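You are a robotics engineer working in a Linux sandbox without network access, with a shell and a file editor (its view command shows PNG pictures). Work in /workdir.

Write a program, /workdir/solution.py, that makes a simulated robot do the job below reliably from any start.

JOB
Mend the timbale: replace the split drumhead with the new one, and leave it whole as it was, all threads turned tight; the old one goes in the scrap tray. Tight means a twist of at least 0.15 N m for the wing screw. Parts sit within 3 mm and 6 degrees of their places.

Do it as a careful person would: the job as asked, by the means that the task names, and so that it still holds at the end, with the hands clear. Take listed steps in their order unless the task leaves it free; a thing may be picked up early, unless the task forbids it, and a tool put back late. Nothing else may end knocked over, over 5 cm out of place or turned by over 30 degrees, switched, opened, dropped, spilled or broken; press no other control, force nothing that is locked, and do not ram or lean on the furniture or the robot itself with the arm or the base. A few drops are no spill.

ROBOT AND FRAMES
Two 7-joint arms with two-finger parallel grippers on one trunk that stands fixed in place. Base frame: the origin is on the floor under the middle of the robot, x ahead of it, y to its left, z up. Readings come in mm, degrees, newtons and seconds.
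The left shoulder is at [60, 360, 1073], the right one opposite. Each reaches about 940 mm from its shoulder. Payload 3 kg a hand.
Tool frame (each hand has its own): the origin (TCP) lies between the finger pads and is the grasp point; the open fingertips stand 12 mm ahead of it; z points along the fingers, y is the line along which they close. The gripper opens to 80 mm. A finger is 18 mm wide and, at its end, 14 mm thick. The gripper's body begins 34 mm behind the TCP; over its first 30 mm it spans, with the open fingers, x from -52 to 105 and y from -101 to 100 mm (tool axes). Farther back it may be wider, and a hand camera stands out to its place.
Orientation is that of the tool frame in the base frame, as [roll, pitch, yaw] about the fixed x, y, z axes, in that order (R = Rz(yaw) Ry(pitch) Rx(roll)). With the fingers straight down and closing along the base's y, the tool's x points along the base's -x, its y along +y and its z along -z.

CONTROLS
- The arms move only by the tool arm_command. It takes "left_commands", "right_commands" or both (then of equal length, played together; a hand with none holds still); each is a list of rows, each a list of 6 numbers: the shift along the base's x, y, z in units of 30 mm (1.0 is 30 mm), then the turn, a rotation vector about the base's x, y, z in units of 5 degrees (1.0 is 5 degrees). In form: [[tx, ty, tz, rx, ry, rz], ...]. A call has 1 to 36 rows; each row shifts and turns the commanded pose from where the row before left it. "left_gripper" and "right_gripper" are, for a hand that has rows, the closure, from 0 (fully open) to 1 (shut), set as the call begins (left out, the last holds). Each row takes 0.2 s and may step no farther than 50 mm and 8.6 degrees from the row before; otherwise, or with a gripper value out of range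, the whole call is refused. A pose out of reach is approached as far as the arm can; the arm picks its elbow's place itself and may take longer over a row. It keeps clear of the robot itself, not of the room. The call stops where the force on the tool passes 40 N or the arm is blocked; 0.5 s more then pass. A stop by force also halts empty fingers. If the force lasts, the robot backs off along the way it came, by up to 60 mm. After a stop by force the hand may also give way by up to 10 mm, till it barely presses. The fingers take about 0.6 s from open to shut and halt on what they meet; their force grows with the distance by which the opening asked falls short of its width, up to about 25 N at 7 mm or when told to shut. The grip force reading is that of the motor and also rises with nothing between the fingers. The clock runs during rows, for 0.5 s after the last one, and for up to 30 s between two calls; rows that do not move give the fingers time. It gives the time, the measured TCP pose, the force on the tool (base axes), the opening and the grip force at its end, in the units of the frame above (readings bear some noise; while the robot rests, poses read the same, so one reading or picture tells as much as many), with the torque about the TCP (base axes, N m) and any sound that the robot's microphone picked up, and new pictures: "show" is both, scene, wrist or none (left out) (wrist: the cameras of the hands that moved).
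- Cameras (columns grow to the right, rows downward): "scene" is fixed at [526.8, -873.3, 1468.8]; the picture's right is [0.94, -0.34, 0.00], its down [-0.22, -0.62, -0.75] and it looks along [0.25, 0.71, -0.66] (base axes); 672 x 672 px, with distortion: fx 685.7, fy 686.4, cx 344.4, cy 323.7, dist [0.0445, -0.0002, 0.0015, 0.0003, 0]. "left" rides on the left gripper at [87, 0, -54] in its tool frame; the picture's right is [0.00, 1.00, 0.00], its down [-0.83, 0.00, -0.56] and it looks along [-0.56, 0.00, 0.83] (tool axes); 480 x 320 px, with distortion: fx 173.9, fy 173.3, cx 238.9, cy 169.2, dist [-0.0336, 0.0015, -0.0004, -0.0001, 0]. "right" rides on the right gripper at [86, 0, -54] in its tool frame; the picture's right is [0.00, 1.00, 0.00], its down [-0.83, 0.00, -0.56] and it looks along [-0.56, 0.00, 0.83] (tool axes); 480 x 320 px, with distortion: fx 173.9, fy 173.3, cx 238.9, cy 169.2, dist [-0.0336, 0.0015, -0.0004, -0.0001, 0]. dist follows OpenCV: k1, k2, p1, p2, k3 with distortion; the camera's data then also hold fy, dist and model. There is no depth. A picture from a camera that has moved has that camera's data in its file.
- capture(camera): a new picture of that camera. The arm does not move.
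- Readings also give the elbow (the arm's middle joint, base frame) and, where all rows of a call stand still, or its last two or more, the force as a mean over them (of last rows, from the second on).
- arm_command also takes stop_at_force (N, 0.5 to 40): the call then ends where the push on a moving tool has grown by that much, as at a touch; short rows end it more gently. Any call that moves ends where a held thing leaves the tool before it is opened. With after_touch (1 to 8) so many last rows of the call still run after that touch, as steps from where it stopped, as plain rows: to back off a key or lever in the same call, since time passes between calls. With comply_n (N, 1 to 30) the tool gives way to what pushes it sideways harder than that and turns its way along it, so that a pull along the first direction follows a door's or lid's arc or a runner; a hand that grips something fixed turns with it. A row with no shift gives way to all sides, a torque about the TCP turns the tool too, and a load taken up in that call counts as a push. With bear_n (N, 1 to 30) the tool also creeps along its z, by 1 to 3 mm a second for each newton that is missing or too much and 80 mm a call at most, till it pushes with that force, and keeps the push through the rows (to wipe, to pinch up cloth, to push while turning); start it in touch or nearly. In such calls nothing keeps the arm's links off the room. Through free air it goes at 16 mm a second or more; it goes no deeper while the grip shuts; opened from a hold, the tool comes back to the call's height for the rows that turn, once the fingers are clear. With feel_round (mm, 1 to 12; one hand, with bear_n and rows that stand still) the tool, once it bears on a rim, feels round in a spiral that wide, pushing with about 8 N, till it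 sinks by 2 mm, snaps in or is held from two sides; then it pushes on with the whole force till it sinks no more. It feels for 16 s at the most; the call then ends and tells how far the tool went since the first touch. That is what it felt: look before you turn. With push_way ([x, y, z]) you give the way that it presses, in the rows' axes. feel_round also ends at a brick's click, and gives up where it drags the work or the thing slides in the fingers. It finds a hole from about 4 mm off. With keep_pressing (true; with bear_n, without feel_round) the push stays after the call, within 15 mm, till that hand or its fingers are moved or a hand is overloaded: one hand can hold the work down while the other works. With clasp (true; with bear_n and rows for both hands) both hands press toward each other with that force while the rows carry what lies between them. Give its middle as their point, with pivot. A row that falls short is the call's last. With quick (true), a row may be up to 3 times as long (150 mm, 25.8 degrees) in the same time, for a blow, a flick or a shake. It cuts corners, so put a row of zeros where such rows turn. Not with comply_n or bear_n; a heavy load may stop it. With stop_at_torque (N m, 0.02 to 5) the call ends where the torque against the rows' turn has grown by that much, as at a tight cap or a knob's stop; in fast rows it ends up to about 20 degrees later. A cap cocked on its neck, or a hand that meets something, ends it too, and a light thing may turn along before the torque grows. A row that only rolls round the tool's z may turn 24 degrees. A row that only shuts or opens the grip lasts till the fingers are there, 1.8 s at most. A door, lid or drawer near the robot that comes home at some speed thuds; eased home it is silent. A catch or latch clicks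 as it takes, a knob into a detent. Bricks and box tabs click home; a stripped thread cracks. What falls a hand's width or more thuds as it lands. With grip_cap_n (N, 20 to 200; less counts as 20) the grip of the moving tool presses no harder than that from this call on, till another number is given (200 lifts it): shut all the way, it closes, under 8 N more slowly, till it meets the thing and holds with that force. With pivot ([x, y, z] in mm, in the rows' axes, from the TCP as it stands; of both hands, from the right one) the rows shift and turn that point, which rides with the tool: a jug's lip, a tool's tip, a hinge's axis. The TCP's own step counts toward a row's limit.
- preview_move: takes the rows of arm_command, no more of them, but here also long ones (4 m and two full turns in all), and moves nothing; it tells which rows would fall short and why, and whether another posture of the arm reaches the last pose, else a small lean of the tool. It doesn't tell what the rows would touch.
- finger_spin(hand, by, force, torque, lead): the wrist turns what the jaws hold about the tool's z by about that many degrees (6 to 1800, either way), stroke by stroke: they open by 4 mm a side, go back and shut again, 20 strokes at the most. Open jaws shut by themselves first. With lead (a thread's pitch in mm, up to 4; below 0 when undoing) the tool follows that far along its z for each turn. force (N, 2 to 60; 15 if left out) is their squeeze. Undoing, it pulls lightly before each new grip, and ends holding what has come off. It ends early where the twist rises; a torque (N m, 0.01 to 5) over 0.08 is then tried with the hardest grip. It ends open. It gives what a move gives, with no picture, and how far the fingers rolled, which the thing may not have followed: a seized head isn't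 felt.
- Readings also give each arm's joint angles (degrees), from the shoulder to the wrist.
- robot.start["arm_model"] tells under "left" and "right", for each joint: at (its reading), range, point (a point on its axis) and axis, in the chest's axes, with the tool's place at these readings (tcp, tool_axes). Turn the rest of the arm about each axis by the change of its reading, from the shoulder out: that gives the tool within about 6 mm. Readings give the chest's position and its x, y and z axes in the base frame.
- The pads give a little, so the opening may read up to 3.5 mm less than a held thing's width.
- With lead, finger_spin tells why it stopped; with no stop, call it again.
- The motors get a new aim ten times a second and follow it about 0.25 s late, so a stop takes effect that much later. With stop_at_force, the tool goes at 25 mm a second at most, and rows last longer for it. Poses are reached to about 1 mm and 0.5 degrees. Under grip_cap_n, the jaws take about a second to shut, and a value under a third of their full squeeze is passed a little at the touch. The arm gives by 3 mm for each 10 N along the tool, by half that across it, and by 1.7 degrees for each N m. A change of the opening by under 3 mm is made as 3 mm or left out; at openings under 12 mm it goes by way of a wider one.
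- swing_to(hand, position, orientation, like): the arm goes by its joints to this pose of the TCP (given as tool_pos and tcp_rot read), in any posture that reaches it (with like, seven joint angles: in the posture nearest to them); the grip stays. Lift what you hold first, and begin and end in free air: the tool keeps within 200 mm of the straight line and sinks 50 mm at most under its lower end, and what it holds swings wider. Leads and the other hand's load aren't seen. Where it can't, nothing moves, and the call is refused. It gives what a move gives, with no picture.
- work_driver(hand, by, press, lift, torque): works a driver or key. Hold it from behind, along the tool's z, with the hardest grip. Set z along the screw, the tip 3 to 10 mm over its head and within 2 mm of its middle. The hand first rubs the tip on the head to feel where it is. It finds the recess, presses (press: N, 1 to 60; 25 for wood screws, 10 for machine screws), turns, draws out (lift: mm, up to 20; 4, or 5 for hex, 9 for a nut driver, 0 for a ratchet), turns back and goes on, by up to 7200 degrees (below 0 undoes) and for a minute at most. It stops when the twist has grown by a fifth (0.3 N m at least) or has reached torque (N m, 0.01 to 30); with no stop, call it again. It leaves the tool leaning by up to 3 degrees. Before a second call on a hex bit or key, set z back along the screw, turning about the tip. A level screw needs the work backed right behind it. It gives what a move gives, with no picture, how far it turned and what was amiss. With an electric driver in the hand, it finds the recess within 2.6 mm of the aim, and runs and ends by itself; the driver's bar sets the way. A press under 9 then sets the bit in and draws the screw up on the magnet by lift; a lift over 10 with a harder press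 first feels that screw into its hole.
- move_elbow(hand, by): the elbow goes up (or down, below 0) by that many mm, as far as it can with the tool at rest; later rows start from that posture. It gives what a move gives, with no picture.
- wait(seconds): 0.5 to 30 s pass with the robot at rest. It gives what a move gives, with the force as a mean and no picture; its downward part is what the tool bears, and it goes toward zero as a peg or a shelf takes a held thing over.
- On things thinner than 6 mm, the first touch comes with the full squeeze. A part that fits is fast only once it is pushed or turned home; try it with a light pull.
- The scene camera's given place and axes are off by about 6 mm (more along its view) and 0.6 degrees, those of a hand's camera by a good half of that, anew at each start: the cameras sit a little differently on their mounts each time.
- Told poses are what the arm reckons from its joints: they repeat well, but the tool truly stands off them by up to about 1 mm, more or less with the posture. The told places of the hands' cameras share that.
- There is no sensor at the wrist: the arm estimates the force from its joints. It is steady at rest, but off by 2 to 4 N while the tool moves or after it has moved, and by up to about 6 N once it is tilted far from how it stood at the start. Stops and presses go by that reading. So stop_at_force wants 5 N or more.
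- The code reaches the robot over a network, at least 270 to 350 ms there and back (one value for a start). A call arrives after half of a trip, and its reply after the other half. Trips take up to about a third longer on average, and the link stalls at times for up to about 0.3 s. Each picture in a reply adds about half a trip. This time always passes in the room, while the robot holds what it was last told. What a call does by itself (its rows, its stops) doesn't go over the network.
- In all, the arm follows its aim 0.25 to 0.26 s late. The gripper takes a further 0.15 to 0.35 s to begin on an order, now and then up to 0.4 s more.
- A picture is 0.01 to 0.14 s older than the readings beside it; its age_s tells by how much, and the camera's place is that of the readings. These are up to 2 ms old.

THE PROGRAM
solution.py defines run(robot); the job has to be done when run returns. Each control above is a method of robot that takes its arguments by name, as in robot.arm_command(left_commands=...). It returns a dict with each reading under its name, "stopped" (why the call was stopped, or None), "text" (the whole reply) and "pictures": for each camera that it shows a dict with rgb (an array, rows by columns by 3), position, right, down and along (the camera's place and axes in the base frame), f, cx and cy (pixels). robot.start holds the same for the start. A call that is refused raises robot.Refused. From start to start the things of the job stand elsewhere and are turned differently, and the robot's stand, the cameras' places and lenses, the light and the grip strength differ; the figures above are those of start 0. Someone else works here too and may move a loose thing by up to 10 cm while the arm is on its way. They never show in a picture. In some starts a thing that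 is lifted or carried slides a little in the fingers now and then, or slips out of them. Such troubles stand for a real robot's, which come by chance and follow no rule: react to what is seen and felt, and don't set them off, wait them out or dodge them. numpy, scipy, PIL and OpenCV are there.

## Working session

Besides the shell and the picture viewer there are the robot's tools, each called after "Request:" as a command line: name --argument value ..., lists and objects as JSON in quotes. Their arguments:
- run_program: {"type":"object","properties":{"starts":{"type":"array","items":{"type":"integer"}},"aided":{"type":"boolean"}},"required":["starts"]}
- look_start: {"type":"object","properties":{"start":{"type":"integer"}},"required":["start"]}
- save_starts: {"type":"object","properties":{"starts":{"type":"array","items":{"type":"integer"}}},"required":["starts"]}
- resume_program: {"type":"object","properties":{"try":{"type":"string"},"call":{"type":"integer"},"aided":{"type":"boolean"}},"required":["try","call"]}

Start 0 reads:
time: 0.0
left_tool_pos: [544.5, 160.2, 1119.2]
left_tcp_rot: [-180.0, 0.0, 179.9]
left_wrist_force: [0.0, 0.0, 0.0]
left_torque: [0.0, 0.0, 0.0]
left_opening: 80.0
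left_gripper_force: 0.0
left_joint angles: [17.4, -5.9, 4.9, 118.3, 0.6, 67.6, 21.9]
left_elbow: [105.0, 339.2, 1396.1]
right_tool_pos: [432.0, -281.6, 1095.6]
right_tcp_rot: [-180.0, 0.0, 180.0]
right_wrist_force: [0.0, 0.0, 0.0]
right_torque: [0.0, 0.0, 0.0]
right_opening: 80.0
right_gripper_force: 0.1
right_joint angles: [5.5, -31.0, 5.7, 145.3, 3.3, 65.6, 9.0]
right_elbow: [-33.1, -360.9, 1386.1]
chest position: [-0.1, -0.1, 1073.2]
chest axes: [[1.0, 0.0, 0.0], [0.0, 1.0, 0.0], [0.0, 0.0, 1.0]]
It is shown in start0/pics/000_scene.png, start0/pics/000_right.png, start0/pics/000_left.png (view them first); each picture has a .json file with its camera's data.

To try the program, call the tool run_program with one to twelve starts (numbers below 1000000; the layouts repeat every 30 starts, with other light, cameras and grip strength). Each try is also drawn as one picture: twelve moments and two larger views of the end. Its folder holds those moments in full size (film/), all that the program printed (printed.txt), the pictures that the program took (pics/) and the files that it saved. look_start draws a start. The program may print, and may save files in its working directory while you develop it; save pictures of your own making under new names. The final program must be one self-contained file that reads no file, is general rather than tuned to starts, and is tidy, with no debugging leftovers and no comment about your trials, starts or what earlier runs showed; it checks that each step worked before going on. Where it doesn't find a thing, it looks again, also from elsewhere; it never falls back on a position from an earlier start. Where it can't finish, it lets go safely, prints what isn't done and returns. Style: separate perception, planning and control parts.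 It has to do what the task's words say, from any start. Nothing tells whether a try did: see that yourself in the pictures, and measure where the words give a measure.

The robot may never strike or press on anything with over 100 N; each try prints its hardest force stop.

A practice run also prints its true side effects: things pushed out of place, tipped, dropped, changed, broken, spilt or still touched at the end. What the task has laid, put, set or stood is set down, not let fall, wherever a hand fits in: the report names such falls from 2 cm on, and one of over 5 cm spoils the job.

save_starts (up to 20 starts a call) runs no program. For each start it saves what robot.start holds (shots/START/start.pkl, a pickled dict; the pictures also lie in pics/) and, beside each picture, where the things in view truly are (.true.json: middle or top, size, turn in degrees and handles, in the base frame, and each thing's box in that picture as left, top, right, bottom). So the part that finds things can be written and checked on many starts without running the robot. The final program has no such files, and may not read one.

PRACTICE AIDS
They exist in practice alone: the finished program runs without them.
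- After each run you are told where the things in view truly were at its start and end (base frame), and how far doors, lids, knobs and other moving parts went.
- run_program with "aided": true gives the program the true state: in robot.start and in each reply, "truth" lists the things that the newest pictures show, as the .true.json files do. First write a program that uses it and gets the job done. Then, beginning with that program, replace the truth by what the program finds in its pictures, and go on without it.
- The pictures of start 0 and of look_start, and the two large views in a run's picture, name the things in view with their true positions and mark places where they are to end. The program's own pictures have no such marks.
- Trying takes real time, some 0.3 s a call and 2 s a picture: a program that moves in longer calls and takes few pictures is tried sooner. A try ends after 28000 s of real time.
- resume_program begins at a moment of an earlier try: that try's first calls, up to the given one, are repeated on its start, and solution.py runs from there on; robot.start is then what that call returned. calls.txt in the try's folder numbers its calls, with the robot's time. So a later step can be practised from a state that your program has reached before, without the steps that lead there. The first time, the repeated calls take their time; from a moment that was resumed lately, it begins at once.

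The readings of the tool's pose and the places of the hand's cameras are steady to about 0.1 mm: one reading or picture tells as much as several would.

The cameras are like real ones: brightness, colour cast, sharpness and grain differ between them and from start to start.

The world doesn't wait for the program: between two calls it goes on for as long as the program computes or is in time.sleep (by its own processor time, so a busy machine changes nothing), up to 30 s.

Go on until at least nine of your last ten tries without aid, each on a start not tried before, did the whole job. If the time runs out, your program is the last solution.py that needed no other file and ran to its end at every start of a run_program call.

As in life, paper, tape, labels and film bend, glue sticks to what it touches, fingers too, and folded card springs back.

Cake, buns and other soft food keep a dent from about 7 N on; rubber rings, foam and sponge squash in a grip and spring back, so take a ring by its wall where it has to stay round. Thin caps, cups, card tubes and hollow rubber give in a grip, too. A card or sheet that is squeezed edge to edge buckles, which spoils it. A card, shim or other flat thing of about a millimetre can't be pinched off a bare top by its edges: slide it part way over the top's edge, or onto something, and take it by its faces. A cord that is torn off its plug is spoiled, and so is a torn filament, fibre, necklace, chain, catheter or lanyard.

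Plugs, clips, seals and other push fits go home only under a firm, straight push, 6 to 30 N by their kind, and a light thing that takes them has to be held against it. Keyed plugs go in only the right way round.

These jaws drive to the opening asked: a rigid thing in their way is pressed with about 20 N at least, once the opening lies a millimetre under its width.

```bash
cd /workdir && ls -laR . | head -50 && cat start0/pics/*.json; nproc; free -g; python3 -c "import cv2, numpy, scipy, sys; print(cv2.__version__, numpy.__version__, scipy.__version__, sys.version)"
```

```text
.:
total 16
drwxr-xr-x  4 agent agent 4096 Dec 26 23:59 .
drwxr-xr-x 22 root  root  4096 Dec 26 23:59 ..
drwxr-xr-x  2 agent agent 4096 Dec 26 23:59 pics
drwxr-xr-x  3 agent agent 4096 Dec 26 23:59 start0

./pics:
total 8
drwxr-xr-x 2 agent agent 4096 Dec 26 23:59 .
drwxr-xr-x 4 agent agent 4096 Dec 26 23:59 ..

./start0:
total 12
drwxr-xr-x 3 agent agent 4096 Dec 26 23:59 .
drwxr-xr-x 4 agent agent 4096 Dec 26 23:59 ..
drwxr-xr-x 2 agent agent 4096 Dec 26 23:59 pics

./start0/pics:
total 1164
drwxr-xr-x 2 agent agent   4096 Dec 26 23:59 .
drwxr-xr-x 3 agent agent   4096 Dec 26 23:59 ..
-rw-r--r-- 1 agent agent    274 Jan  1  1970 000_left.json
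-rw-r--r-- 1 agent agent 251985 Jan  1  1970 000_left.png
-rw-r--r-- 1 agent agent    270 Jan  1  1970 000_right.json
-rw-r--r-- 1 agent agent 239527 Jan  1  1970 000_right.png
-rw-r--r-- 1 agent agent    275 Jan  1  1970 000_scene.json
-rw-r--r-- 1 agent agent 674918 Jan  1  1970 000_scene.png
{"position": [458.3, 161.0, 1173.4], "right": [0.0011, 1.0, 0.0001], "down": [0.8268, -0.0009, 0.5625], "along": [0.5625, -0.0005, -0.8268], "f": 173.9, "cx": 238.9, "cy": 169.2, "fy": 173.3, "dist": [-0.0336, 0.0015, -0.0004, -0.0001, 0], "model": "radial", "age_s": 0.035}{"position": [346.1, -281.4, 1148.0], "right": [-0.001, 1.0, 0.0], "down": [0.8271, 0.0008, 0.5621], "along": [0.5621, 0.0007, -0.8271], "f": 173.9, "cx": 238.9, "cy": 169.2, "fy": 173.3, "dist": [-0.0336, 0.0015, -0.0004, -0.0001, 0], "model": "radial", "age_s": 0.053}{"position": [526.8, -873.3, 1468.8], "right": [0.9422, -0.3351, 0.0], "down": [-0.2215, -0.6227, -0.7505], "along": [0.2515, 0.7071, -0.6609], "f": 685.7, "cx": 344.4, "cy": 323.7, "fy": 686.4, "dist": [0.0445, -0.0002, 0.0015, 0.0003, 0], "model": "radial", "age_s": 0.096}2
               total        used        free      shared  buff/cache   available
Mem:               3           0           3           0           0           3
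Swap:              0           0           0
4.12.0 2.3.5 1.16.1 3.13.15 (main, Aug  5 2026, 12:25:43) [GCC 15.3.0]
```

View /workdir/start0/pics/000_scene.png

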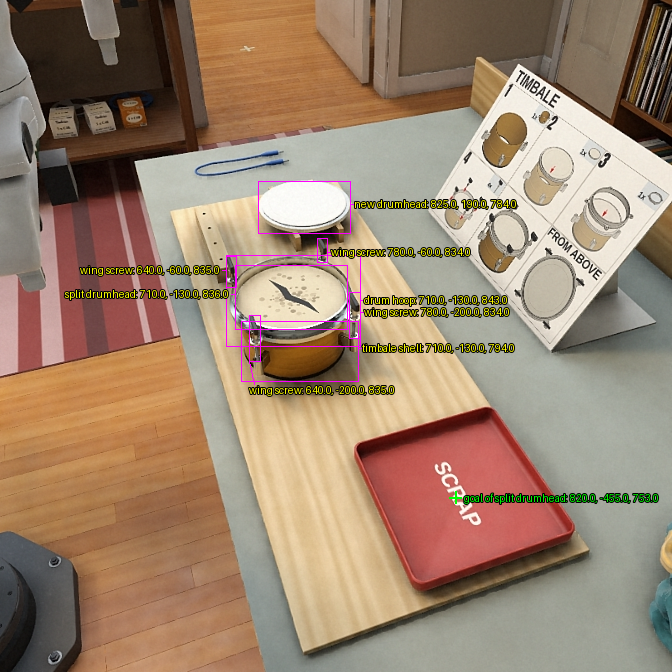

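View /workdir/start0/pics/000_right.png

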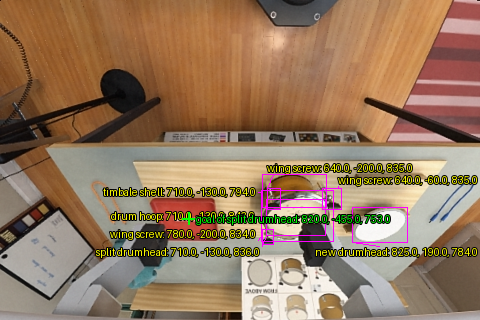

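View /workdir/start0/pics/000_left.png

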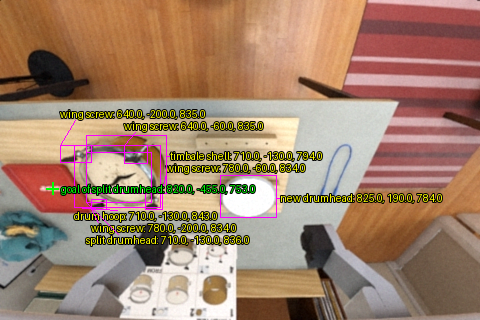

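Request:
save_starts --starts '[0,1,2,3,4,5,6,7,8,9,10,11,12,13,14,15,16,17,18,19]'

```text
shots/0: start.pkl, pics/000_scene.true.json, pics/000_right.true.json, pics/000_left.true.json
shots/1: start.pkl, pics/000_scene.true.json, pics/000_right.true.json, pics/000_left.true.json
shots/2: start.pkl, pics/000_scene.true.json, pics/000_right.true.json, pics/000_left.true.json
shots/3: start.pkl, pics/000_scene.true.json, pics/000_right.true.json, pics/000_left.true.json
shots/4: start.pkl, pics/000_scene.true.json, pics/000_right.true.json, pics/000_left.true.json
shots/5: start.pkl, pics/000_scene.true.json, pics/000_right.true.json, pics/000_left.true.json
shots/6: start.pkl, pics/000_scene.true.json, pics/000_right.true.json, pics/000_left.true.json
shots/7: start.pkl, pics/000_scene.true.json, pics/000_right.true.json, pics/000_left.true.json
shots/8: start.pkl, pics/000_scene.true.json, pics/000_right.true.json, pics/000_left.true.json
shots/9: start.pkl, pics/000_scene.true.json, pics/000_right.true.json, pics/000_left.true.json
shots/10: start.pkl, pics/000_scene.true.json, pics/000_right.true.json, pics/000_left.true.json
shots/11: start.pkl, pics/000_scene.true.json, pics/000_right.true.json, pics/000_left.true.json
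shots/12: start.pkl, pics/000_scene.true.json, pics/000_right.true.json, pics/000_left.true.json
shots/13: start.pkl, pics/000_scene.true.json, pics/000_right.true.json, pics/000_left.true.json
shots/14: start.pkl, pics/000_scene.true.json, pics/000_right.true.json, pics/000_left.true.json
shots/15: start.pkl, pics/000_scene.true.json, pics/000_right.true.json, pics/000_left.true.json
shots/16: start.pkl, pics/000_scene.true.json, pics/000_right.true.json, pics/000_left.true.json
shots/17: start.pkl, pics/000_scene.true.json, pics/000_right.true.json, pics/000_left.true.json
shots/18: start.pkl, pics/000_scene.true.json, pics/000_right.true.json, pics/000_left.true.json
shots/19: start.pkl, pics/000_scene.true.json, pics/000_right.true.json, pics/000_left.true.json
```

Request:
save_starts --starts '[20,21,22,23,24,25,26,27,28,29]'

```text
shots/20: start.pkl, pics/000_scene.true.json, pics/000_right.true.json, pics/000_left.true.json
shots/21: start.pkl, pics/000_scene.true.json, pics/000_right.true.json, pics/000_left.true.json
shots/22: start.pkl, pics/000_scene.true.json, pics/000_right.true.json, pics/000_left.true.json
shots/23: start.pkl, pics/000_scene.true.json, pics/000_right.true.json, pics/000_left.true.json
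shots/24: start.pkl, pics/000_scene.true.json, pics/000_right.true.json, pics/000_left.true.json
shots/25: start.pkl, pics/000_scene.true.json, pics/000_right.true.json, pics/000_left.true.json
shots/26: start.pkl, pics/000_scene.true.json, pics/000_right.true.json, pics/000_left.true.json
shots/27: start.pkl, pics/000_scene.true.json, pics/000_right.true.json, pics/000_left.true.json
shots/28: start.pkl, pics/000_scene.true.json, pics/000_right.true.json, pics/000_left.true.json
shots/29: start.pkl, pics/000_scene.true.json, pics/000_right.true.json, pics/000_left.true.json
```

```bash
cd /workdir && ls -R shots/0; cat shots/0/pics/000_scene.true.json; python3 -c "
import pickle
s=pickle.load(open('shots/0/start.pkl','rb'))
for k,v in s.items():
    if k=='pictures':
        for c,p in v.items(): print(c,{a:(b if a!='rgb' else b.shape) for a,b in p.items()})
    else: print(k,':',v)
"
```

```text
shots/0:
pics
start.pkl

shots/0/pics:
000_left.json
000_left.png
000_left.true.json
000_right.json
000_right.png
000_right.true.json
000_scene.json
000_scene.png
000_scene.true.json
{"time_s": 0.0, "things": [{"name": "new drumhead", "centre": [825.0, 190.0, 784.0], "size": [168.0, 168.0, 11.0], "yaw": -90.0, "tilt": 0, "foot_top_z": [779.0, 790.0], "box": [258, 181, 350, 233]}, {"name": "drum hoop", "centre": [710.0, -130.0, 843.0], "size": [176.0, 176.0, 22.0], "yaw": -90.0, "tilt": 0, "foot_top_z": [832.0, 854.0], "box": [226, 255, 360, 346]}, {"name": "wing screw", "centre": [780.0, -200.0, 834.0], "size": [30.0, 12.0, 75.0], "yaw": -90.0, "tilt": 0, "foot_top_z": [797.0, 872.0], "box": [349, 292, 360, 338]}, {"name": "wing screw", "centre": [780.0, -60.0, 834.0], "size": [30.0, 12.0, 75.0], "yaw": -90.0, "tilt": 0, "foot_top_z": [797.0, 872.0], "box": [317, 238, 327, 262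]}, {"name": "wing screw", "centre": [640.0, -60.0, 835.0], "size": [30.0, 12.0, 75.0], "yaw": -90.0, "tilt": 0, "foot_top_z": [797.0, 872.0], "box": [226, 256, 236, 287]}, {"name": "wing screw", "centre": [640.0, -200.0, 835.0], "size": [30.0, 12.0, 75.0], "yaw": -90.0, "tilt": 0, "foot_top_z": [797.0, 872.0], "box": [249, 315, 260, 361]}, {"name": "split drumhead", "centre": [710.0, -130.0, 836.0], "size": [168.0, 168.0, 11.0], "yaw": -90.0, "tilt": 0, "foot_top_z": [830.0, 841.0], "box": [235, 265, 347, 329]}, {"name": "scrap tray", "top": [820.0, -455.0, 753.0], "size": [192.0, 192.0], "yaw": -90.0}, {"name": "timbale shell", "centre": [710.0, -130.0, 794.0], "size": [153.0, 153.0, 90.0], "yaw": -90.0, "tilt": 0, "foot_top_z": [749.0, 839.0], "box": [241, 321, 358, 381]}]}stopped : None
text : time: 0.0
left_tool_pos: [544.5, 160.2, 1119.2]
left_tcp_rot: [-180.0, 0.0, 179.9]
left_wrist_force: [0.0, 0.0, 0.0]
left_torque: [0.0, 0.0, 0.0]
left_opening: 80.0
left_gripper_force: 0.0
left_joint angles: [17.4, -5.9, 4.9, 118.3, 0.6, 67.6, 21.9]
left_elbow: [105.0, 339.2, 1396.1]
right_tool_pos: [432.0, -281.6, 1095.6]
right_tcp_rot: [-180.0, 0.0, 180.0]
right_wrist_force: [0.0, 0.0, 0.0]
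right_torque: [0.0, 0.0, 0.0]
right_opening: 80.0
right_gripper_force: 0.1
right_joint angles: [5.5, -31.0, 5.7, 145.3, 3.3, 65.6, 9.0]
right_elbow: [-33.1, -360.9, 1386.1]
chest position: [-0.1, -0.1, 1073.2]
chest axes: [[1.0, 0.0, 0.0], [0.0, 1.0, 0.0], [0.0, 0.0, 1.0]]
time : 0.0
left_tool_pos : [544.5, 160.2, 1119.2]
left_tcp_rot : [-180.0, 0.0, 179.9]
left_wrist_force : [0.0, 0.0, 0.0]
left_torque : [0.0, 0.0, 0.0]
left_opening : 80.0
left_gripper_force : 0.0
left_joint angles : [17.4, -5.9, 4.9, 118.3, 0.6, 67.6, 21.9]
left_elbow : [105.0, 339.2, 1396.1]
right_tool_pos : [432.0, -281.6, 1095.6]
right_tcp_rot : [-180.0, 0.0, 180.0]
right_wrist_force : [0.0, 0.0, 0.0]
right_torque : [0.0, 0.0, 0.0]
right_opening : 80.0
right_gripper_force : 0.1
right_joint angles : [5.5, -31.0, 5.7, 145.3, 3.3, 65.6, 9.0]
right_elbow : [-33.1, -360.9, 1386.1]
chest position : [-0.1, -0.1, 1073.2]
chest axes : [[1.0, 0.0, 0.0], [0.0, 1.0, 0.0], [0.0, 0.0, 1.0]]
scene {'position': array([ 526.8, -873.3, 1468.8]), 'right': array([ 0.9422, -0.3351,  0.    ]), 'down': array([-0.2215, -0.6227, -0.7505]), 'along': array([ 0.2515,  0.7071, -0.6609]), 'f': 685.7, 'cx': 344.4, 'cy': 323.7, 'fy': 686.4, 'dist': array([ 0.0445, -0.0002,  0.0015,  0.0003,  0.    ]), 'model': 'radial', 'age_s': 0.096, 'rgb': (672, 672, 3)}
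right {'position': array([ 346.1, -281.4, 1148. ]), 'right': array([-0.001,  1.   ,  0.   ]), 'down': array([8.271e-01, 8.000e-04, 5.621e-01]), 'along': array([ 5.621e-01,  7.000e-04, -8.271e-01]), 'f': 173.9, 'cx': 238.9, 'cy': 169.2, 'fy': 173.3, 'dist': array([-0.0336,  0.0015, -0.0004, -0.0001,  0.    ]), 'model': 'radial', 'age_s': 0.053, 'rgb': (320, 480, 3)}
left {'position': array([ 458.3,  161. , 1173.4]), 'right': array([1.1e-03, 1.0e+00, 1.0e-04]), 'down': array([ 0.8268, -0.0009,  0.5625]), 'along': array([ 5.625e-01, -5.000e-04, -8.268e-01]), 'f': 173.9, 'cx': 238.9, 'cy': 169.2, 'fy': 173.3, 'dist': array([-0.0336,  0.0015, -0.0004, -0.0001,  0.    ]), 'model': 'radial', 'age_s': 0.035, 'rgb': (320, 480, 3)}
arm_model : {'left': {'at': [17.35, -5.94, 4.88, 118.26, 0.55, 67.65, 21.91], 'range': [[-164.0, 164.0], [-99.0, 99.0], [-164.0, 164.0], [6.0, 174.0], [-164.0, 164.0], [-33.0, 179.0], [-209.0, 119.0]], 'point': [[60.0, 360.0, 0.0], [60.0, 360.0, 0.0], [28.8, 369.8, 314.3], [104.7, 338.7, 322.8], [462.8, 193.1, 253.2], [462.8, 193.1, 253.2], [544.4, 160.1, 146.2]], 'axis': [[0.0, 0.0, -1.0], [0.2983, 0.9545, 0.0], [0.0988, -0.0309, -0.9946], [0.378, 0.9258, 0.0088], [-0.8576, 0.3465, 0.38], [0.3746, 0.9272, -0.0001], [-0.0003, 0.0002, 1.0]], 'slides': [False, False, False, False, False, False, False], 'tcp': [544.5, 160.1, 46.2], 'tool_axes': [[-1.0, 0.0015, -0.0003], [0.0015, 1.0, -0.0002], [0.0003, -0.0002, -1.0]]}, 'right': {'at': [5.49, -31.04, 5.74, 145.34, 3.25, 65.63, 9.05], 'range': [[-164.0, 164.0], [-99.0, 99.0], [-164.0, 164.0], [6.0, 174.0], [-164.0, 164.0], [-33.0, 179.0], [-209.0, 119.0]], 'point': [[60.0, -360.0, 0.0], [60.0, -360.0, 0.0], [-102.2, -375.6, 270.8], [-33.0, -360.6, 313.1], [345.2, -295.5, 229.5], [345.2, -295.5, 229.5], [432.1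, -281.6, 122.5]], 'axis': [[0.0, 0.0, 1.0], [-0.0957, 0.9954, 0.0], [-0.5132, -0.0493, 0.8568], [-0.1806, 0.9822, -0.0516], [0.8993, 0.1436, -0.413], [-0.1577, 0.9875, 0.0001], [-0.0004, 0.0, -1.0]], 'slides': [False, False, False, False, False, False, False], 'tcp': [432.0, -281.6, 22.5], 'tool_axes': [[-1.0, -0.0004, 0.0004], [-0.0004, 1.0, 0.0], [-0.0004, 0.0, -1.0]]}}
```

```bash
cd /workdir && python3 -c "
import json
for i in range(30):
    t=json.load(open(f'shots/{i}/pics/000_scene.true.json'))['things']
    c=json.load(open(f'shots/{i}/pics/000_scene.json'))
    print(i,'cam',c['position'],c['along'],c['f'])
    for x in t: print('    ',x['name'],x.get('centre',x.get('top')),x['size'],x['yaw'],x.get('foot_top_z'))
" | head -150
python3 -c "
from PIL import Image
im=Image.open('/workdir/shots/0/pics/000_scene.png')
im.crop((420,50,672,360)).resize((1008,1240),Image.LANCZOS).save('/tmp/a.png')
im.crop((180,170,400,400)).resize((1100,1150),Image.LANCZOS).save('/tmp/b.png')
"
```

```text
0 cam [526.8, -873.3, 1468.8] [0.2515, 0.7071, -0.6609] 685.7
     new drumhead [825.0, 190.0, 784.0] [168.0, 168.0, 11.0] -90.0 [779.0, 790.0]
     drum hoop [710.0, -130.0, 843.0] [176.0, 176.0, 22.0] -90.0 [832.0, 854.0]
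     wing screw [780.0, -200.0, 834.0] [30.0, 12.0, 75.0] -90.0 [797.0, 872.0]
     wing screw [780.0, -60.0, 834.0] [30.0, 12.0, 75.0] -90.0 [797.0, 872.0]
     wing screw [640.0, -60.0, 835.0] [30.0, 12.0, 75.0] -90.0 [797.0, 872.0]
     wing screw [640.0, -200.0, 835.0] [30.0, 12.0, 75.0] -90.0 [797.0, 872.0]
     split drumhead [710.0, -130.0, 836.0] [168.0, 168.0, 11.0] -90.0 [830.0, 841.0]
     scrap tray [820.0, -455.0, 753.0] [192.0, 192.0] -90.0 None
     timbale shell [710.0, -130.0, 794.0] [153.0, 153.0, 90.0] -90.0 [749.0, 839.0]
1 cam [527.0, -313.6, 1815.9] [0.1784, 0.2668, -0.9471] 671.4
     new drumhead [825.0, 240.0, 784.0] [168.0, 168.0, 11.0] -90.0 [779.0, 790.0]
     drum hoop [710.0, -80.0, 843.0] [176.0, 176.0, 22.0] -90.0 [832.0, 854.0]
     wing screw [780.0, -150.0, 834.0] [30.0, 12.0, 75.0] -90.0 [797.0, 872.0]
     wing screw [780.0, -10.0, 834.0] [30.0, 12.0, 75.0] -90.0 [797.0, 872.0]
     wing screw [640.0, -10.0, 835.0] [30.0, 12.0, 75.0] -90.0 [797.0, 872.0]
     wing screw [640.0, -150.0, 835.0] [30.0, 12.0, 75.0] -90.0 [797.0, 872.0]
     split drumhead [710.0, -80.0, 836.0] [168.0, 168.0, 11.0] -90.0 [830.0, 841.0]
     scrap tray [820.0, -405.0, 753.0] [192.0, 192.0] -90.0 None
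     timbale shell [710.0, -80.0, 794.0] [153.0, 153.0, 90.0] -90.0 [749.0, 839.0]
     scrap tray [820.0, -405.0, 760.0] [200.0, 200.0, 22.0] -90.0 [749.0, 771.0]
     drum board [760.0, -80.0, 759.0] [880.0, 340.0, 39.0] -90.0 [740.0, 779.0]Traceback (most recent call last):
  File "<string>", line 7, in <module>
    for x in t: print('    ',x['name'],x.get('centre',x.get('top')),x['size'],x['yaw'],x.get('foot_top_z'))
                                                                    ~^^^^^^^^
KeyError: 'size'
```

View /tmp/a.png

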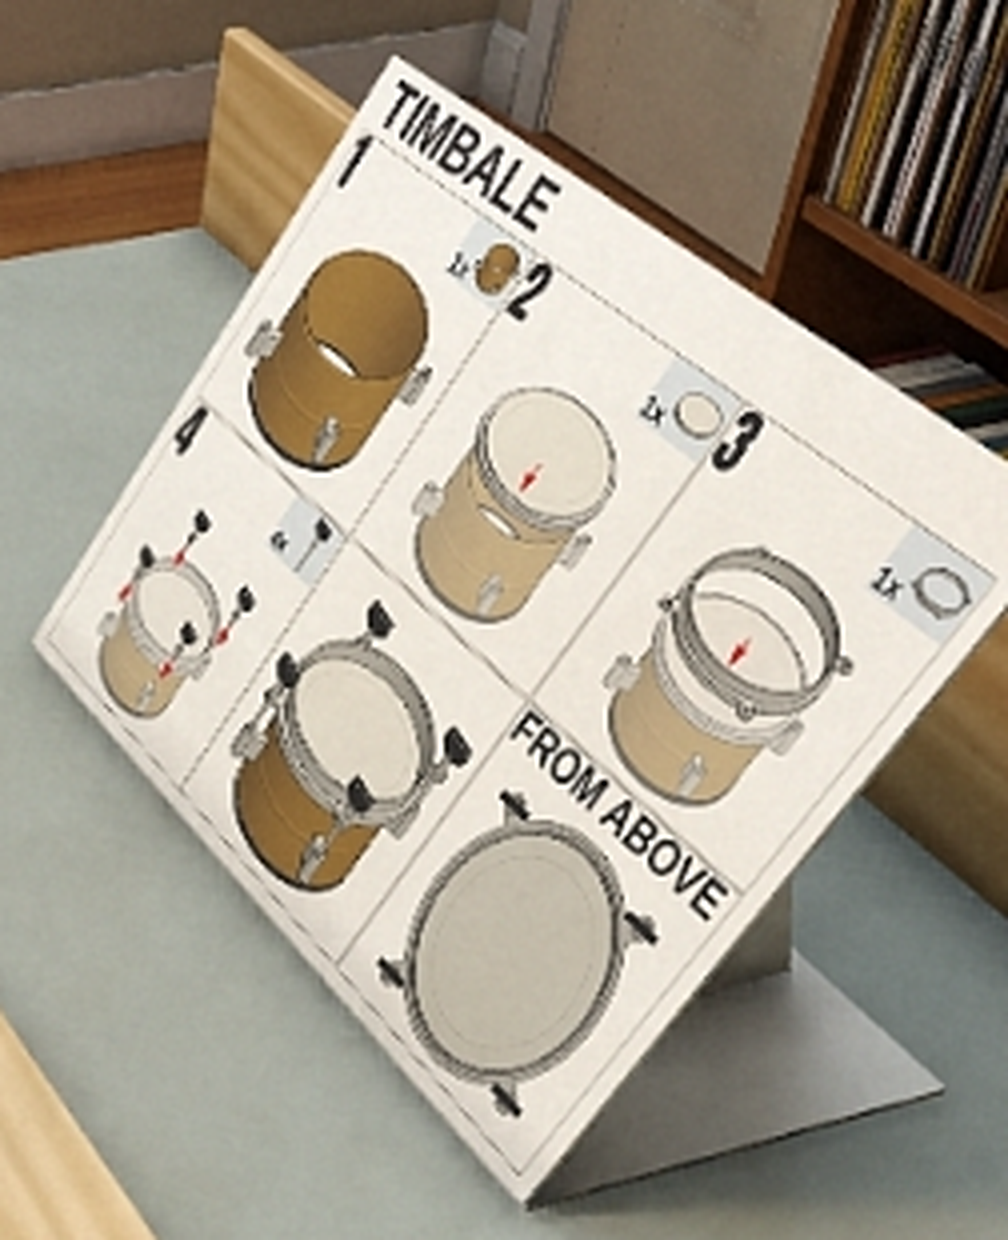

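View /tmp/b.png

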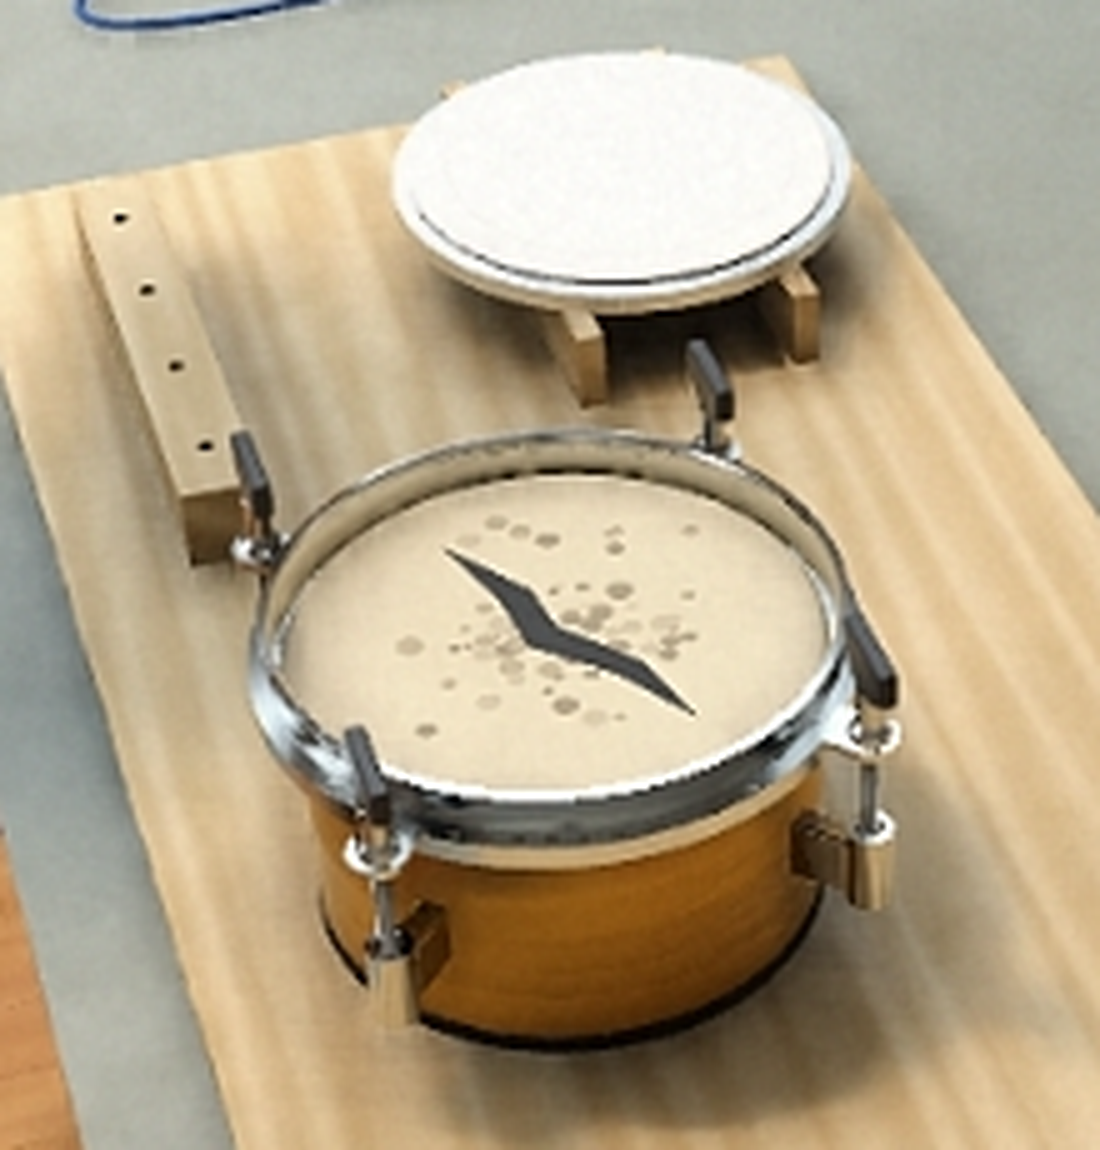

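```bash
cd /workdir && python3 -c "
import json
for i in range(30):
    c=json.load(open(f'shots/{i}/pics/000_scene.json'))
    print(i,'cam',c['position'],c['along'],c['f'])
    seen=set()
    for cam in ['scene','left','right']:
      t=json.load(open(f'shots/{i}/pics/000_{cam}.true.json'))['things']
      for x in t:
        x=dict(x); x.pop('box',None)
        s=' '.join(str(v) for v in x.values())
        if s in seen: continue
        seen.add(s)
        if i<4 or x['name'] not in ('wing screw','drum hoop','split drumhead'): print('    ',s)
"
```

```text
0 cam [526.8, -873.3, 1468.8] [0.2515, 0.7071, -0.6609] 685.7
     new drumhead [825.0, 190.0, 784.0] [168.0, 168.0, 11.0] -90.0 0 [779.0, 790.0]
     drum hoop [710.0, -130.0, 843.0] [176.0, 176.0, 22.0] -90.0 0 [832.0, 854.0]
     wing screw [780.0, -200.0, 834.0] [30.0, 12.0, 75.0] -90.0 0 [797.0, 872.0]
     wing screw [780.0, -60.0, 834.0] [30.0, 12.0, 75.0] -90.0 0 [797.0, 872.0]
     wing screw [640.0, -60.0, 835.0] [30.0, 12.0, 75.0] -90.0 0 [797.0, 872.0]
     wing screw [640.0, -200.0, 835.0] [30.0, 12.0, 75.0] -90.0 0 [797.0, 872.0]
     split drumhead [710.0, -130.0, 836.0] [168.0, 168.0, 11.0] -90.0 0 [830.0, 841.0]
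     scrap tray [820.0, -455.0, 753.0] [192.0, 192.0] -90.0
     timbale shell [710.0, -130.0, 794.0] [153.0, 153.0, 90.0] -90.0 0 [749.0, 839.0]
1 cam [527.0, -313.6, 1815.9] [0.1784, 0.2668, -0.9471] 671.4
     new drumhead [825.0, 240.0, 784.0] [168.0, 168.0, 11.0] -90.0 0 [779.0, 790.0]
     drum hoop [710.0, -80.0, 843.0] [176.0, 176.0, 22.0] -90.0 0 [832.0, 854.0]
     wing screw [780.0, -150.0, 834.0] [30.0, 12.0, 75.0] -90.0 0 [797.0, 872.0]
     wing screw [780.0, -10.0, 834.0] [30.0, 12.0, 75.0] -90.0 0 [797.0, 872.0]
     wing screw [640.0, -10.0, 835.0] [30.0, 12.0, 75.0] -90.0 0 [797.0, 872.0]
     wing screw [640.0, -150.0, 835.0] [30.0, 12.0, 75.0] -90.0 0 [797.0, 872.0]
     split drumhead [710.0, -80.0, 836.0] [168.0, 168.0, 11.0] -90.0 0 [830.0, 841.0]
     scrap tray [820.0, -405.0, 753.0] [192.0, 192.0] -90.0
     timbale shell [710.0, -80.0, 794.0] [153.0, 153.0, 90.0] -90.0 0 [749.0, 839.0]
     scrap tray [820.0, -405.0, 760.0] [200.0, 200.0, 22.0] -90.0 0 [749.0, 771.0]
     drum board [760.0, -80.0, 759.0] [880.0, 340.0, 39.0] -90.0 0 [740.0, 779.0]
     blue synth lead [736.0, 505.0, 742.0] [[815.0, 484.0, 745.0], [815.0, 526.0, 745.0], [670.0, 517.0, 742.0], [671.0, 493.0, 742.0]] 745.0
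2 cam [549.9, 643.1, 1400.7] [0.1639, -0.7977, -0.5804] 641.2
     new drumhead [825.0, 190.0, 784.0] [168.0, 168.0, 11.0] -90.0 0 [779.0, 790.0]
     drum hoop [710.0, -130.0, 843.0] [176.0, 176.0, 22.0] -90.0 0 [832.0, 854.0]
     wing screw [780.0, -200.0, 834.0] [30.0, 12.0, 75.0] -90.0 0 [797.0, 872.0]
     wing screw [780.0, -60.0, 834.0] [30.0, 12.0, 75.0] -90.0 0 [797.0, 872.0]
     wing screw [640.0, -60.0, 835.0] [30.0, 12.0, 75.0] -90.0 0 [797.0, 872.0]
     wing screw [640.0, -200.0, 835.0] [30.0, 12.0, 75.0] -90.0 0 [797.0, 872.0]
     split drumhead [710.0, -130.0, 836.0] [168.0, 168.0, 11.0] -90.0 0 [830.0, 841.0]
     scrap tray [820.0, -455.0, 753.0] [192.0, 192.0] -90.0
     timbale shell [710.0, -130.0, 794.0] [153.0, 153.0, 90.0] -90.0 0 [749.0, 839.0]
3 cam [622.1, -589.0, 1681.5] [0.1023, 0.5285, -0.8428] 620.4
     new drumhead [825.0, 290.0, 784.0] [168.0, 168.0, 11.0] -90.0 0 [779.0, 790.0]
     drum hoop [710.0, -30.0, 843.0] [176.0, 176.0, 22.0] -90.0 0 [832.0, 854.0]
     wing screw [780.0, -100.0, 834.0] [30.0, 12.0, 75.0] -90.0 0 [797.0, 872.0]
     wing screw [780.0, 40.0, 834.0] [30.0, 12.0, 75.0] -90.0 0 [797.0, 872.0]
     wing screw [640.0, 40.0, 835.0] [30.0, 12.0, 75.0] -90.0 0 [797.0, 872.0]
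     wing screw [640.0, -100.0, 835.0] [30.0, 12.0, 75.0] -90.0 0 [797.0, 872.0]
     split drumhead [710.0, -30.0, 836.0] [168.0, 168.0, 11.0] -90.0 0 [830.0, 841.0]
     scrap tray [820.0, -355.0, 753.0] [192.0, 192.0] -90.0
     timbale shell [710.0, -30.0, 794.0] [153.0, 153.0, 90.0] -90.0 0 [749.0, 839.0]
     scrap tray [820.0, -355.0, 760.0] [200.0, 200.0, 22.0] -90.0 0 [749.0, 771.0]
     drum board [760.0, -30.0, 759.0] [880.0, 340.0, 39.0] -90.0 0 [740.0, 779.0]
     orange synth lead [736.0, -615.0, 742.0] [[677.0, -633.0, 742.0], [815.0, -636.0, 745.0], [815.0, -594.0, 745.0], [673.0, -599.0, 742.0]] 745.0
     orange synth plug [838.0, -594.0, 745.0] [10.0, 10.0, 51.0] -46.0 90 [740.0, 750.0]
4 cam [412.0, -566.2, 1664.6] [0.2802, 0.4974, -0.821] 666.4
     new drumhead [825.0, 240.0, 784.0] [168.0, 168.0, 11.0] -90.0 0 [779.0, 790.0]
     scrap tray [820.0, -405.0, 753.0] [192.0, 192.0] -90.0
     timbale shell [710.0, -80.0, 794.0] [153.0, 153.0, 90.0] -90.0 0 [749.0, 839.0]
     drum board [760.0, -80.0, 759.0] [880.0, 340.0, 39.0] -90.0 0 [740.0, 779.0]
     blue synth lead [736.0, 505.0, 742.0] [[815.0, 484.0, 745.0], [815.0, 526.0, 745.0], [670.0, 517.0, 742.0], [671.0, 493.0, 742.0]] 745.0
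5 cam [725.0, 755.1, 1475.7] [0.1017, -0.7371, -0.6681] 702.4
     new drumhead [825.0, 340.0, 784.0] [168.0, 168.0, 11.0] -90.0 0 [779.0, 790.0]
     scrap tray [820.0, -305.0, 753.0] [192.0, 192.0] -90.0
     timbale shell [710.0, 20.0, 794.0] [153.0, 153.0, 90.0] -90.0 0 [749.0, 839.0]
     scrap tray [820.0, -305.0, 760.0] [200.0, 200.0, 22.0] -90.0 0 [749.0, 771.0]
     drum board [760.0, 20.0, 759.0] [880.0, 340.0, 39.0] -90.0 0 [740.0, 779.0]
6 cam [348.2, -1802.9, 2147.9] [0.1816, 0.7906, -0.5848] 916.0
     new drumhead [825.0, 290.0, 784.0] [168.0, 168.0, 11.0] -90.0 0 [779.0, 790.0]
     scrap tray [820.0, -355.0, 753.0] [192.0, 192.0] -90.0
     timbale shell [710.0, -30.0, 794.0] [153.0, 153.0, 90.0] -90.0 0 [749.0, 839.0]
     scrap tray [820.0, -355.0, 760.0] [200.0, 200.0, 22.0] -90.0 0 [749.0, 771.0]
     drum board [760.0, -30.0, 759.0] [880.0, 340.0, 39.0] -90.0 0 [740.0, 779.0]
7 cam [725.8, 555.3, 1635.7] [0.1487, -0.5672, -0.81] 659.2
     new drumhead [825.0, 290.0, 784.0] [168.0, 168.0, 11.0] -90.0 0 [779.0, 790.0]
     scrap tray [820.0, -355.0, 753.0] [192.0, 192.0] -90.0
     scrap tray [820.0, -355.0, 760.0] [200.0, 200.0, 22.0] -90.0 0 [749.0, 771.0]
     timbale shell [710.0, -30.0, 794.0] [153.0, 153.0, 90.0] -90.0 0 [749.0, 839.0]
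     drum board [760.0, -30.0, 759.0] [880.0, 340.0, 39.0] -90.0 0 [740.0, 779.0]
8 cam [625.0, -606.3, 1661.2] [0.1614, 0.5358, -0.8288] 624.9
     new drumhead [825.0, 290.0, 784.0] [168.0, 168.0, 11.0] -90.0 0 [779.0, 790.0]
     scrap tray [820.0, -355.0, 753.0] [192.0, 192.0] -90.0
     timbale shell [710.0, -30.0, 794.0] [153.0, 153.0, 90.0] -90.0 0 [749.0, 839.0]
     drum board [760.0, -30.0, 759.0] [880.0, 340.0, 39.0] -90.0 0 [740.0, 779.0]
9 cam [595.9, 68.5, 1865.1] [0.0973, 0.0309, -0.9948] 569.5
     new drumhead [825.0, 390.0, 784.0] [168.0, 168.0, 11.0] -90.0 0 [779.0, 790.0]
     scrap tray [820.0, -255.0, 753.0] [192.0, 192.0] -90.0
     scrap tray [820.0, -255.0, 760.0] [200.0, 200.0, 22.0] -90.0 0 [749.0, 771.0]
     timbale shell [710.0, 70.0, 794.0] [153.0, 153.0, 90.0] -90.0 0 [749.0, 839.0]
     drum board [760.0, 70.0, 759.0] [880.0, 340.0, 39.0] -90.0 0 [740.0, 779.0]
     orange synth lead [735.0, -515.0, 742.0] [[677.0, -533.0, 742.0], [815.0, -536.0, 745.0], [815.0, -494.0, 745.0], [673.0, -499.0, 742.0]] 745.0
10 cam [350.2, -1344.8, 1924.5] [0.212, 0.7514, -0.6248] 916.0
     new drumhead [825.0, 290.0, 784.0] [168.0, 168.0, 11.0] -90.0 0 [779.0, 790.0]
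     scrap tray [820.0, -355.0, 753.0] [192.0, 192.0] -90.0
     timbale shell [710.0, -30.0, 794.0] [153.0, 153.0, 90.0] -90.0 0 [749.0, 839.0]
     scrap tray [820.0, -355.0, 760.0] [200.0, 200.0, 22.0] -90.0 0 [749.0, 771.0]
     drum board [760.0, -30.0, 759.0] [880.0, 340.0, 39.0] -90.0 0 [740.0, 779.0]
11 cam [407.2, 615.0, 1943.1] [0.3106, -0.5121, -0.8008] 916.0
     new drumhead [825.0, 240.0, 784.0] [168.0, 168.0, 11.0] -90.0 0 [779.0, 790.0]
     scrap tray [820.0, -405.0, 753.0] [192.0, 192.0] -90.0
     timbale shell [710.0, -80.0, 794.0] [153.0, 153.0, 90.0] -90.0 0 [749.0, 839.0]
12 cam [660.1, -740.2, 1535.8] [0.2064, 0.6516, -0.73] 641.9
     new drumhead [825.0, 290.0, 784.0] [168.0, 168.0, 11.0] -90.0 0 [779.0, 790.0]
     scrap tray [820.0, -355.0, 753.0] [192.0, 192.0] -90.0
     scrap tray [820.0, -355.0, 760.0] [200.0, 200.0, 22.0] -90.0 0 [749.0, 771.0]
     timbale shell [710.0, -30.0, 794.0] [153.0, 153.0, 90.0] -90.0 0 [749.0, 839.0]
     blue synth lead [736.0, 555.0, 742.0] [[815.0, 534.0, 745.0], [815.0, 576.0, 745.0], [670.0, 567.0, 742.0], [671.0, 543.0, 742.0]] 745.0
     drum board [760.0, -30.0, 759.0] [880.0, 340.0, 39.0] -90.0 0 [740.0, 779.0]
13 cam [605.9, -783.7, 1458.7] [0.1912, 0.7228, -0.6641] 665.9
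     new drumhead [825.0, 290.0, 784.0] [168.0, 168.0, 11.0] -90.0 0 [779.0, 790.0]
     scrap tray [820.0, -355.0, 753.0] [192.0, 192.0] -90.0
     timbale shell [710.0, -30.0, 794.0] [153.0, 153.0, 90.0] -90.0 0 [749.0, 839.0]
     drum board [760.0, -30.0, 759.0] [880.0, 340.0, 39.0] -90.0 0 [740.0, 779.0]
14 cam [577.4, 599.9, 1588.8] [0.1379, -0.6427, -0.7536] 629.7
     new drumhead [825.0, 290.0, 784.0] [168.0, 168.0, 11.0] -90.0 0 [779.0, 790.0]
     scrap tray [820.0, -355.0, 753.0] [192.0, 192.0] -90.0
     timbale shell [710.0, -30.0, 794.0] [153.0, 153.0, 90.0] -90.0 0 [749.0, 839.0]
15 cam [688.1, -784.1, 1478.1] [0.0648, 0.7282, -0.6823] 603.2
     new drumhead [825.0, 290.0, 784.0] [168.0, 168.0, 11.0] -90.0 0 [779.0, 790.0]
     scrap tray [820.0, -355.0, 753.0] [192.0, 192.0] -90.0
     timbale shell [710.0, -30.0, 794.0] [153.0, 153.0, 90.0] -90.0 0 [749.0, 839.0]
     scrap tray [820.0, -355.0, 760.0] [200.0, 200.0, 22.0] -90.0 0 [749.0, 771.0]
16 cam [483.6, -908.1, 1868.7] [0.2874, 0.5656, -0.773] 907.5
     new drumhead [825.0, 240.0, 784.0] [168.0, 168.0, 11.0] -90.0 0 [779.0, 790.0]
     scrap tray [820.0, -405.0, 753.0] [192.0, 192.0] -90.0
     timbale shell [710.0, -80.0, 794.0] [153.0, 153.0, 90.0] -90.0 0 [749.0, 839.0]
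17 cam [751.2, 717.7, 1533.6] [0.0274, -0.6904, -0.7229] 670.1
     new drumhead [825.0, 340.0, 784.0] [168.0, 168.0, 11.0] -90.0 0 [779.0, 790.0]
     scrap tray [820.0, -305.0, 753.0] [192.0, 192.0] -90.0
     timbale shell [710.0, 20.0, 794.0] [153.0, 153.0, 90.0] -90.0 0 [749.0, 839.0]
     drum board [760.0, 20.0, 759.0] [880.0, 340.0, 39.0] -90.0 0 [740.0, 779.0]
18 cam [577.6, 689.2, 1476.2] [0.1448, -0.7395, -0.6574] 610.5
     new drumhead [825.0, 290.0, 784.0] [168.0, 168.0, 11.0] -90.0 0 [779.0, 790.0]
     scrap tray [820.0, -355.0, 753.0] [192.0, 192.0] -90.0
     timbale shell [710.0, -30.0, 794.0] [153.0, 153.0, 90.0] -90.0 0 [749.0, 839.0]
19 cam [452.7, -550.5, 1647.5] [0.3537, 0.4702, -0.8086] 666.4
     new drumhead [825.0, 290.0, 784.0] [168.0, 168.0, 11.0] -90.0 0 [779.0, 790.0]
     scrap tray [820.0, -355.0, 753.0] [192.0, 192.0] -90.0
     timbale shell [710.0, -30.0, 794.0] [153.0, 153.0, 90.0] -90.0 0 [749.0, 839.0]
     drum board [760.0, -30.0, 759.0] [880.0, 340.0, 39.0] -90.0 0 [740.0, 779.0]
20 cam [638.8, -933.3, 1385.6] [0.1344, 0.7878, -0.601] 559.8
     new drumhead [825.0, 190.0, 784.0] [168.0, 168.0, 11.0] -90.0 0 [779.0, 790.0]
     scrap tray [820.0, -455.0, 753.0] [192.0, 192.0] -90.0
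     timbale shell [710.0, -130.0, 794.0] [153.0, 153.0, 90.0] -90.0 0 [749.0, 839.0]
     drum board [760.0, -130.0, 759.0] [880.0, 340.0, 39.0] -90.0 0 [740.0, 779.0]
     scrap tray [820.0, -455.0, 760.0] [200.0, 200.0, 22.0] -90.0 0 [749.0, 771.0]
     blue synth lead [736.0, 455.0, 742.0] [[815.0, 434.0, 745.0], [815.0, 476.0, 745.0], [670.0, 468.0, 742.0], [671.0, 443.0, 742.0]] 745.0
     blue synth plug [838.0, 434.0, 745.0] [10.0, 10.0, 51.0] -1.0 90 [740.0, 750.0]
21 cam [806.4, -735.1, 1542.1] [-0.0097, 0.6753, -0.7374] 636.1
     new drumhead [825.0, 290.0, 784.0] [168.0, 168.0, 11.0] -90.0 0 [779.0, 790.0]
     scrap tray [820.0, -355.0, 753.0] [192.0, 192.0] -90.0
     scrap tray [820.0, -355.0, 760.0] [200.0, 200.0, 22.0] -90.0 0 [749.0, 771.0]
     timbale shell [710.0, -30.0, 794.0] [153.0, 153.0, 90.0] -90.0 0 [749.0, 839.0]
     orange synth lead [735.0, -615.0, 742.0] [[677.0, -633.0, 742.0], [815.0, -636.0, 745.0], [815.0, -594.0, 745.0], [673.0, -599.0, 742.0]] 745.0
     drum board [760.0, -30.0, 759.0] [880.0, 340.0, 39.0] -90.0 0 [740.0, 779.0]
22 cam [356.9, 936.5, 1631.7] [0.3299, -0.7383, -0.5883] 832.7
     new drumhead [825.0, 290.0, 784.0] [168.0, 168.0, 11.0] -90.0 0 [779.0, 790.0]
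     scrap tray [820.0, -355.0, 753.0] [192.0, 192.0] -90.0
     scrap tray [820.0, -355.0, 760.0] [200.0, 200.0, 22.0] -90.0 0 [749.0, 771.0]
     timbale shell [710.0, -30.0, 794.0] [153.0, 153.0, 90.0] -90.0 0 [749.0, 839.0]
23 cam [546.6, -1113.0, 1581.4] [0.1473, 0.8046, -0.5753] 891.1
     new drumhead [825.0, 290.0, 784.0] [168.0, 168.0, 11.0] -90.0 0 [779.0, 790.0]
     scrap tray [820.0, -355.0, 753.0] [192.0, 192.0] -90.0
     timbale shell [710.0, -30.0, 794.0] [153.0, 153.0, 90.0] -90.0 0 [749.0, 839.0]
     drum board [760.0, -30.0, 759.0] [880.0, 340.0, 39.0] -90.0 0 [740.0, 779.0]
     scrap tray [820.0, -355.0, 760.0] [200.0, 200.0, 22.0] -90.0 0 [749.0, 771.0]
24 cam [788.4, -1223.2, 1753.6] [0.0398, 0.7831, -0.6206] 828.8
     new drumhead [825.0, 190.0, 784.0] [168.0, 168.0, 11.0] -90.0 0 [779.0, 790.0]
     scrap tray [820.0, -455.0, 753.0] [192.0, 192.0] -90.0
     timbale shell [710.0, -130.0, 794.0] [153.0, 153.0, 90.0] -90.0 0 [749.0, 839.0]
     drum board [760.0, -130.0, 759.0] [880.0, 340.0, 39.0] -90.0 0 [740.0, 779.0]
     scrap tray [820.0, -455.0, 760.0] [200.0, 200.0, 22.0] -90.0 0 [749.0, 771.0]
25 cam [585.6, -778.4, 1478.0] [0.126, 0.7262, -0.6759] 665.3
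     new drumhead [825.0, 290.0, 784.0] [168.0, 168.0, 11.0] -90.0 0 [779.0, 790.0]
     scrap tray [820.0, -355.0, 753.0] [192.0, 192.0] -90.0
     timbale shell [710.0, -30.0, 794.0] [153.0, 153.0, 90.0] -90.0 0 [749.0, 839.0]
     drum board [760.0, -30.0, 759.0] [880.0, 340.0, 39.0] -90.0 0 [740.0, 779.0]
26 cam [575.9, -703.8, 1569.8] [0.1845, 0.6361, -0.7492] 644.5
     new drumhead [825.0, 290.0, 784.0] [168.0, 168.0, 11.0] -90.0 0 [779.0, 790.0]
     scrap tray [820.0, -355.0, 753.0] [192.0, 192.0] -90.0
     timbale shell [710.0, -30.0, 794.0] [153.0, 153.0, 90.0] -90.0 0 [749.0, 839.0]
27 cam [-66.0, 1176.2, 1747.9] [0.49, -0.6903, -0.5322] 916.0
     new drumhead [825.0, 290.0, 784.0] [168.0, 168.0, 11.0] -90.0 0 [779.0, 790.0]
     scrap tray [820.0, -355.0, 753.0] [192.0, 192.0] -90.0
     timbale shell [710.0, -30.0, 794.0] [153.0, 153.0, 90.0] -90.0 0 [749.0, 839.0]
     scrap tray [820.0, -355.0, 760.0] [200.0, 200.0, 22.0] -90.0 0 [749.0, 771.0]
28 cam [798.2, 711.9, 1473.4] [-0.0833, -0.7288, -0.6796] 602.5
     new drumhead [825.0, 290.0, 784.0] [168.0, 168.0, 11.0] -90.0 0 [779.0, 790.0]
     scrap tray [820.0, -355.0, 753.0] [192.0, 192.0] -90.0
     timbale shell [710.0, -30.0, 794.0] [153.0, 153.0, 90.0] -90.0 0 [749.0, 839.0]
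     drum board [760.0, -30.0, 759.0] [880.0, 340.0, 39.0] -90.0 0 [740.0, 779.0]
     scrap tray [820.0, -355.0, 760.0] [200.0, 200.0, 22.0] -90.0 0 [749.0, 771.0]
29 cam [773.9, 625.5, 1567.8] [-0.0326, -0.6445, -0.7639] 545.6
     new drumhead [825.0, 290.0, 784.0] [168.0, 168.0, 11.0] -90.0 0 [779.0, 790.0]
     scrap tray [820.0, -355.0, 753.0] [192.0, 192.0] -90.0
     timbale shell [710.0, -30.0, 794.0] [153.0, 153.0, 90.0] -90.0 0 [749.0, 839.0]
     scrap tray [820.0, -355.0, 760.0] [200.0, 200.0, 22.0] -90.0 0 [749.0, 771.0]
     drum board [760.0, -30.0, 759.0] [880.0, 340.0, 39.0] -90.0 0 [740.0, 779.0]
```

```bash
cd /workdir && python3 -c "
from PIL import Image
for k in range(2):
    W=Image.new('RGB',(5*400,3*400))
    for j in range(15):
        i=k*15+j
        W.paste(Image.open(f'shots/{i}/pics/000_scene.png').resize((400,400),Image.LANCZOS),((j%5)*400,(j//5)*400))
    W.save(f'/tmp/m{k}.png')
"
```

```text
(no output)
```

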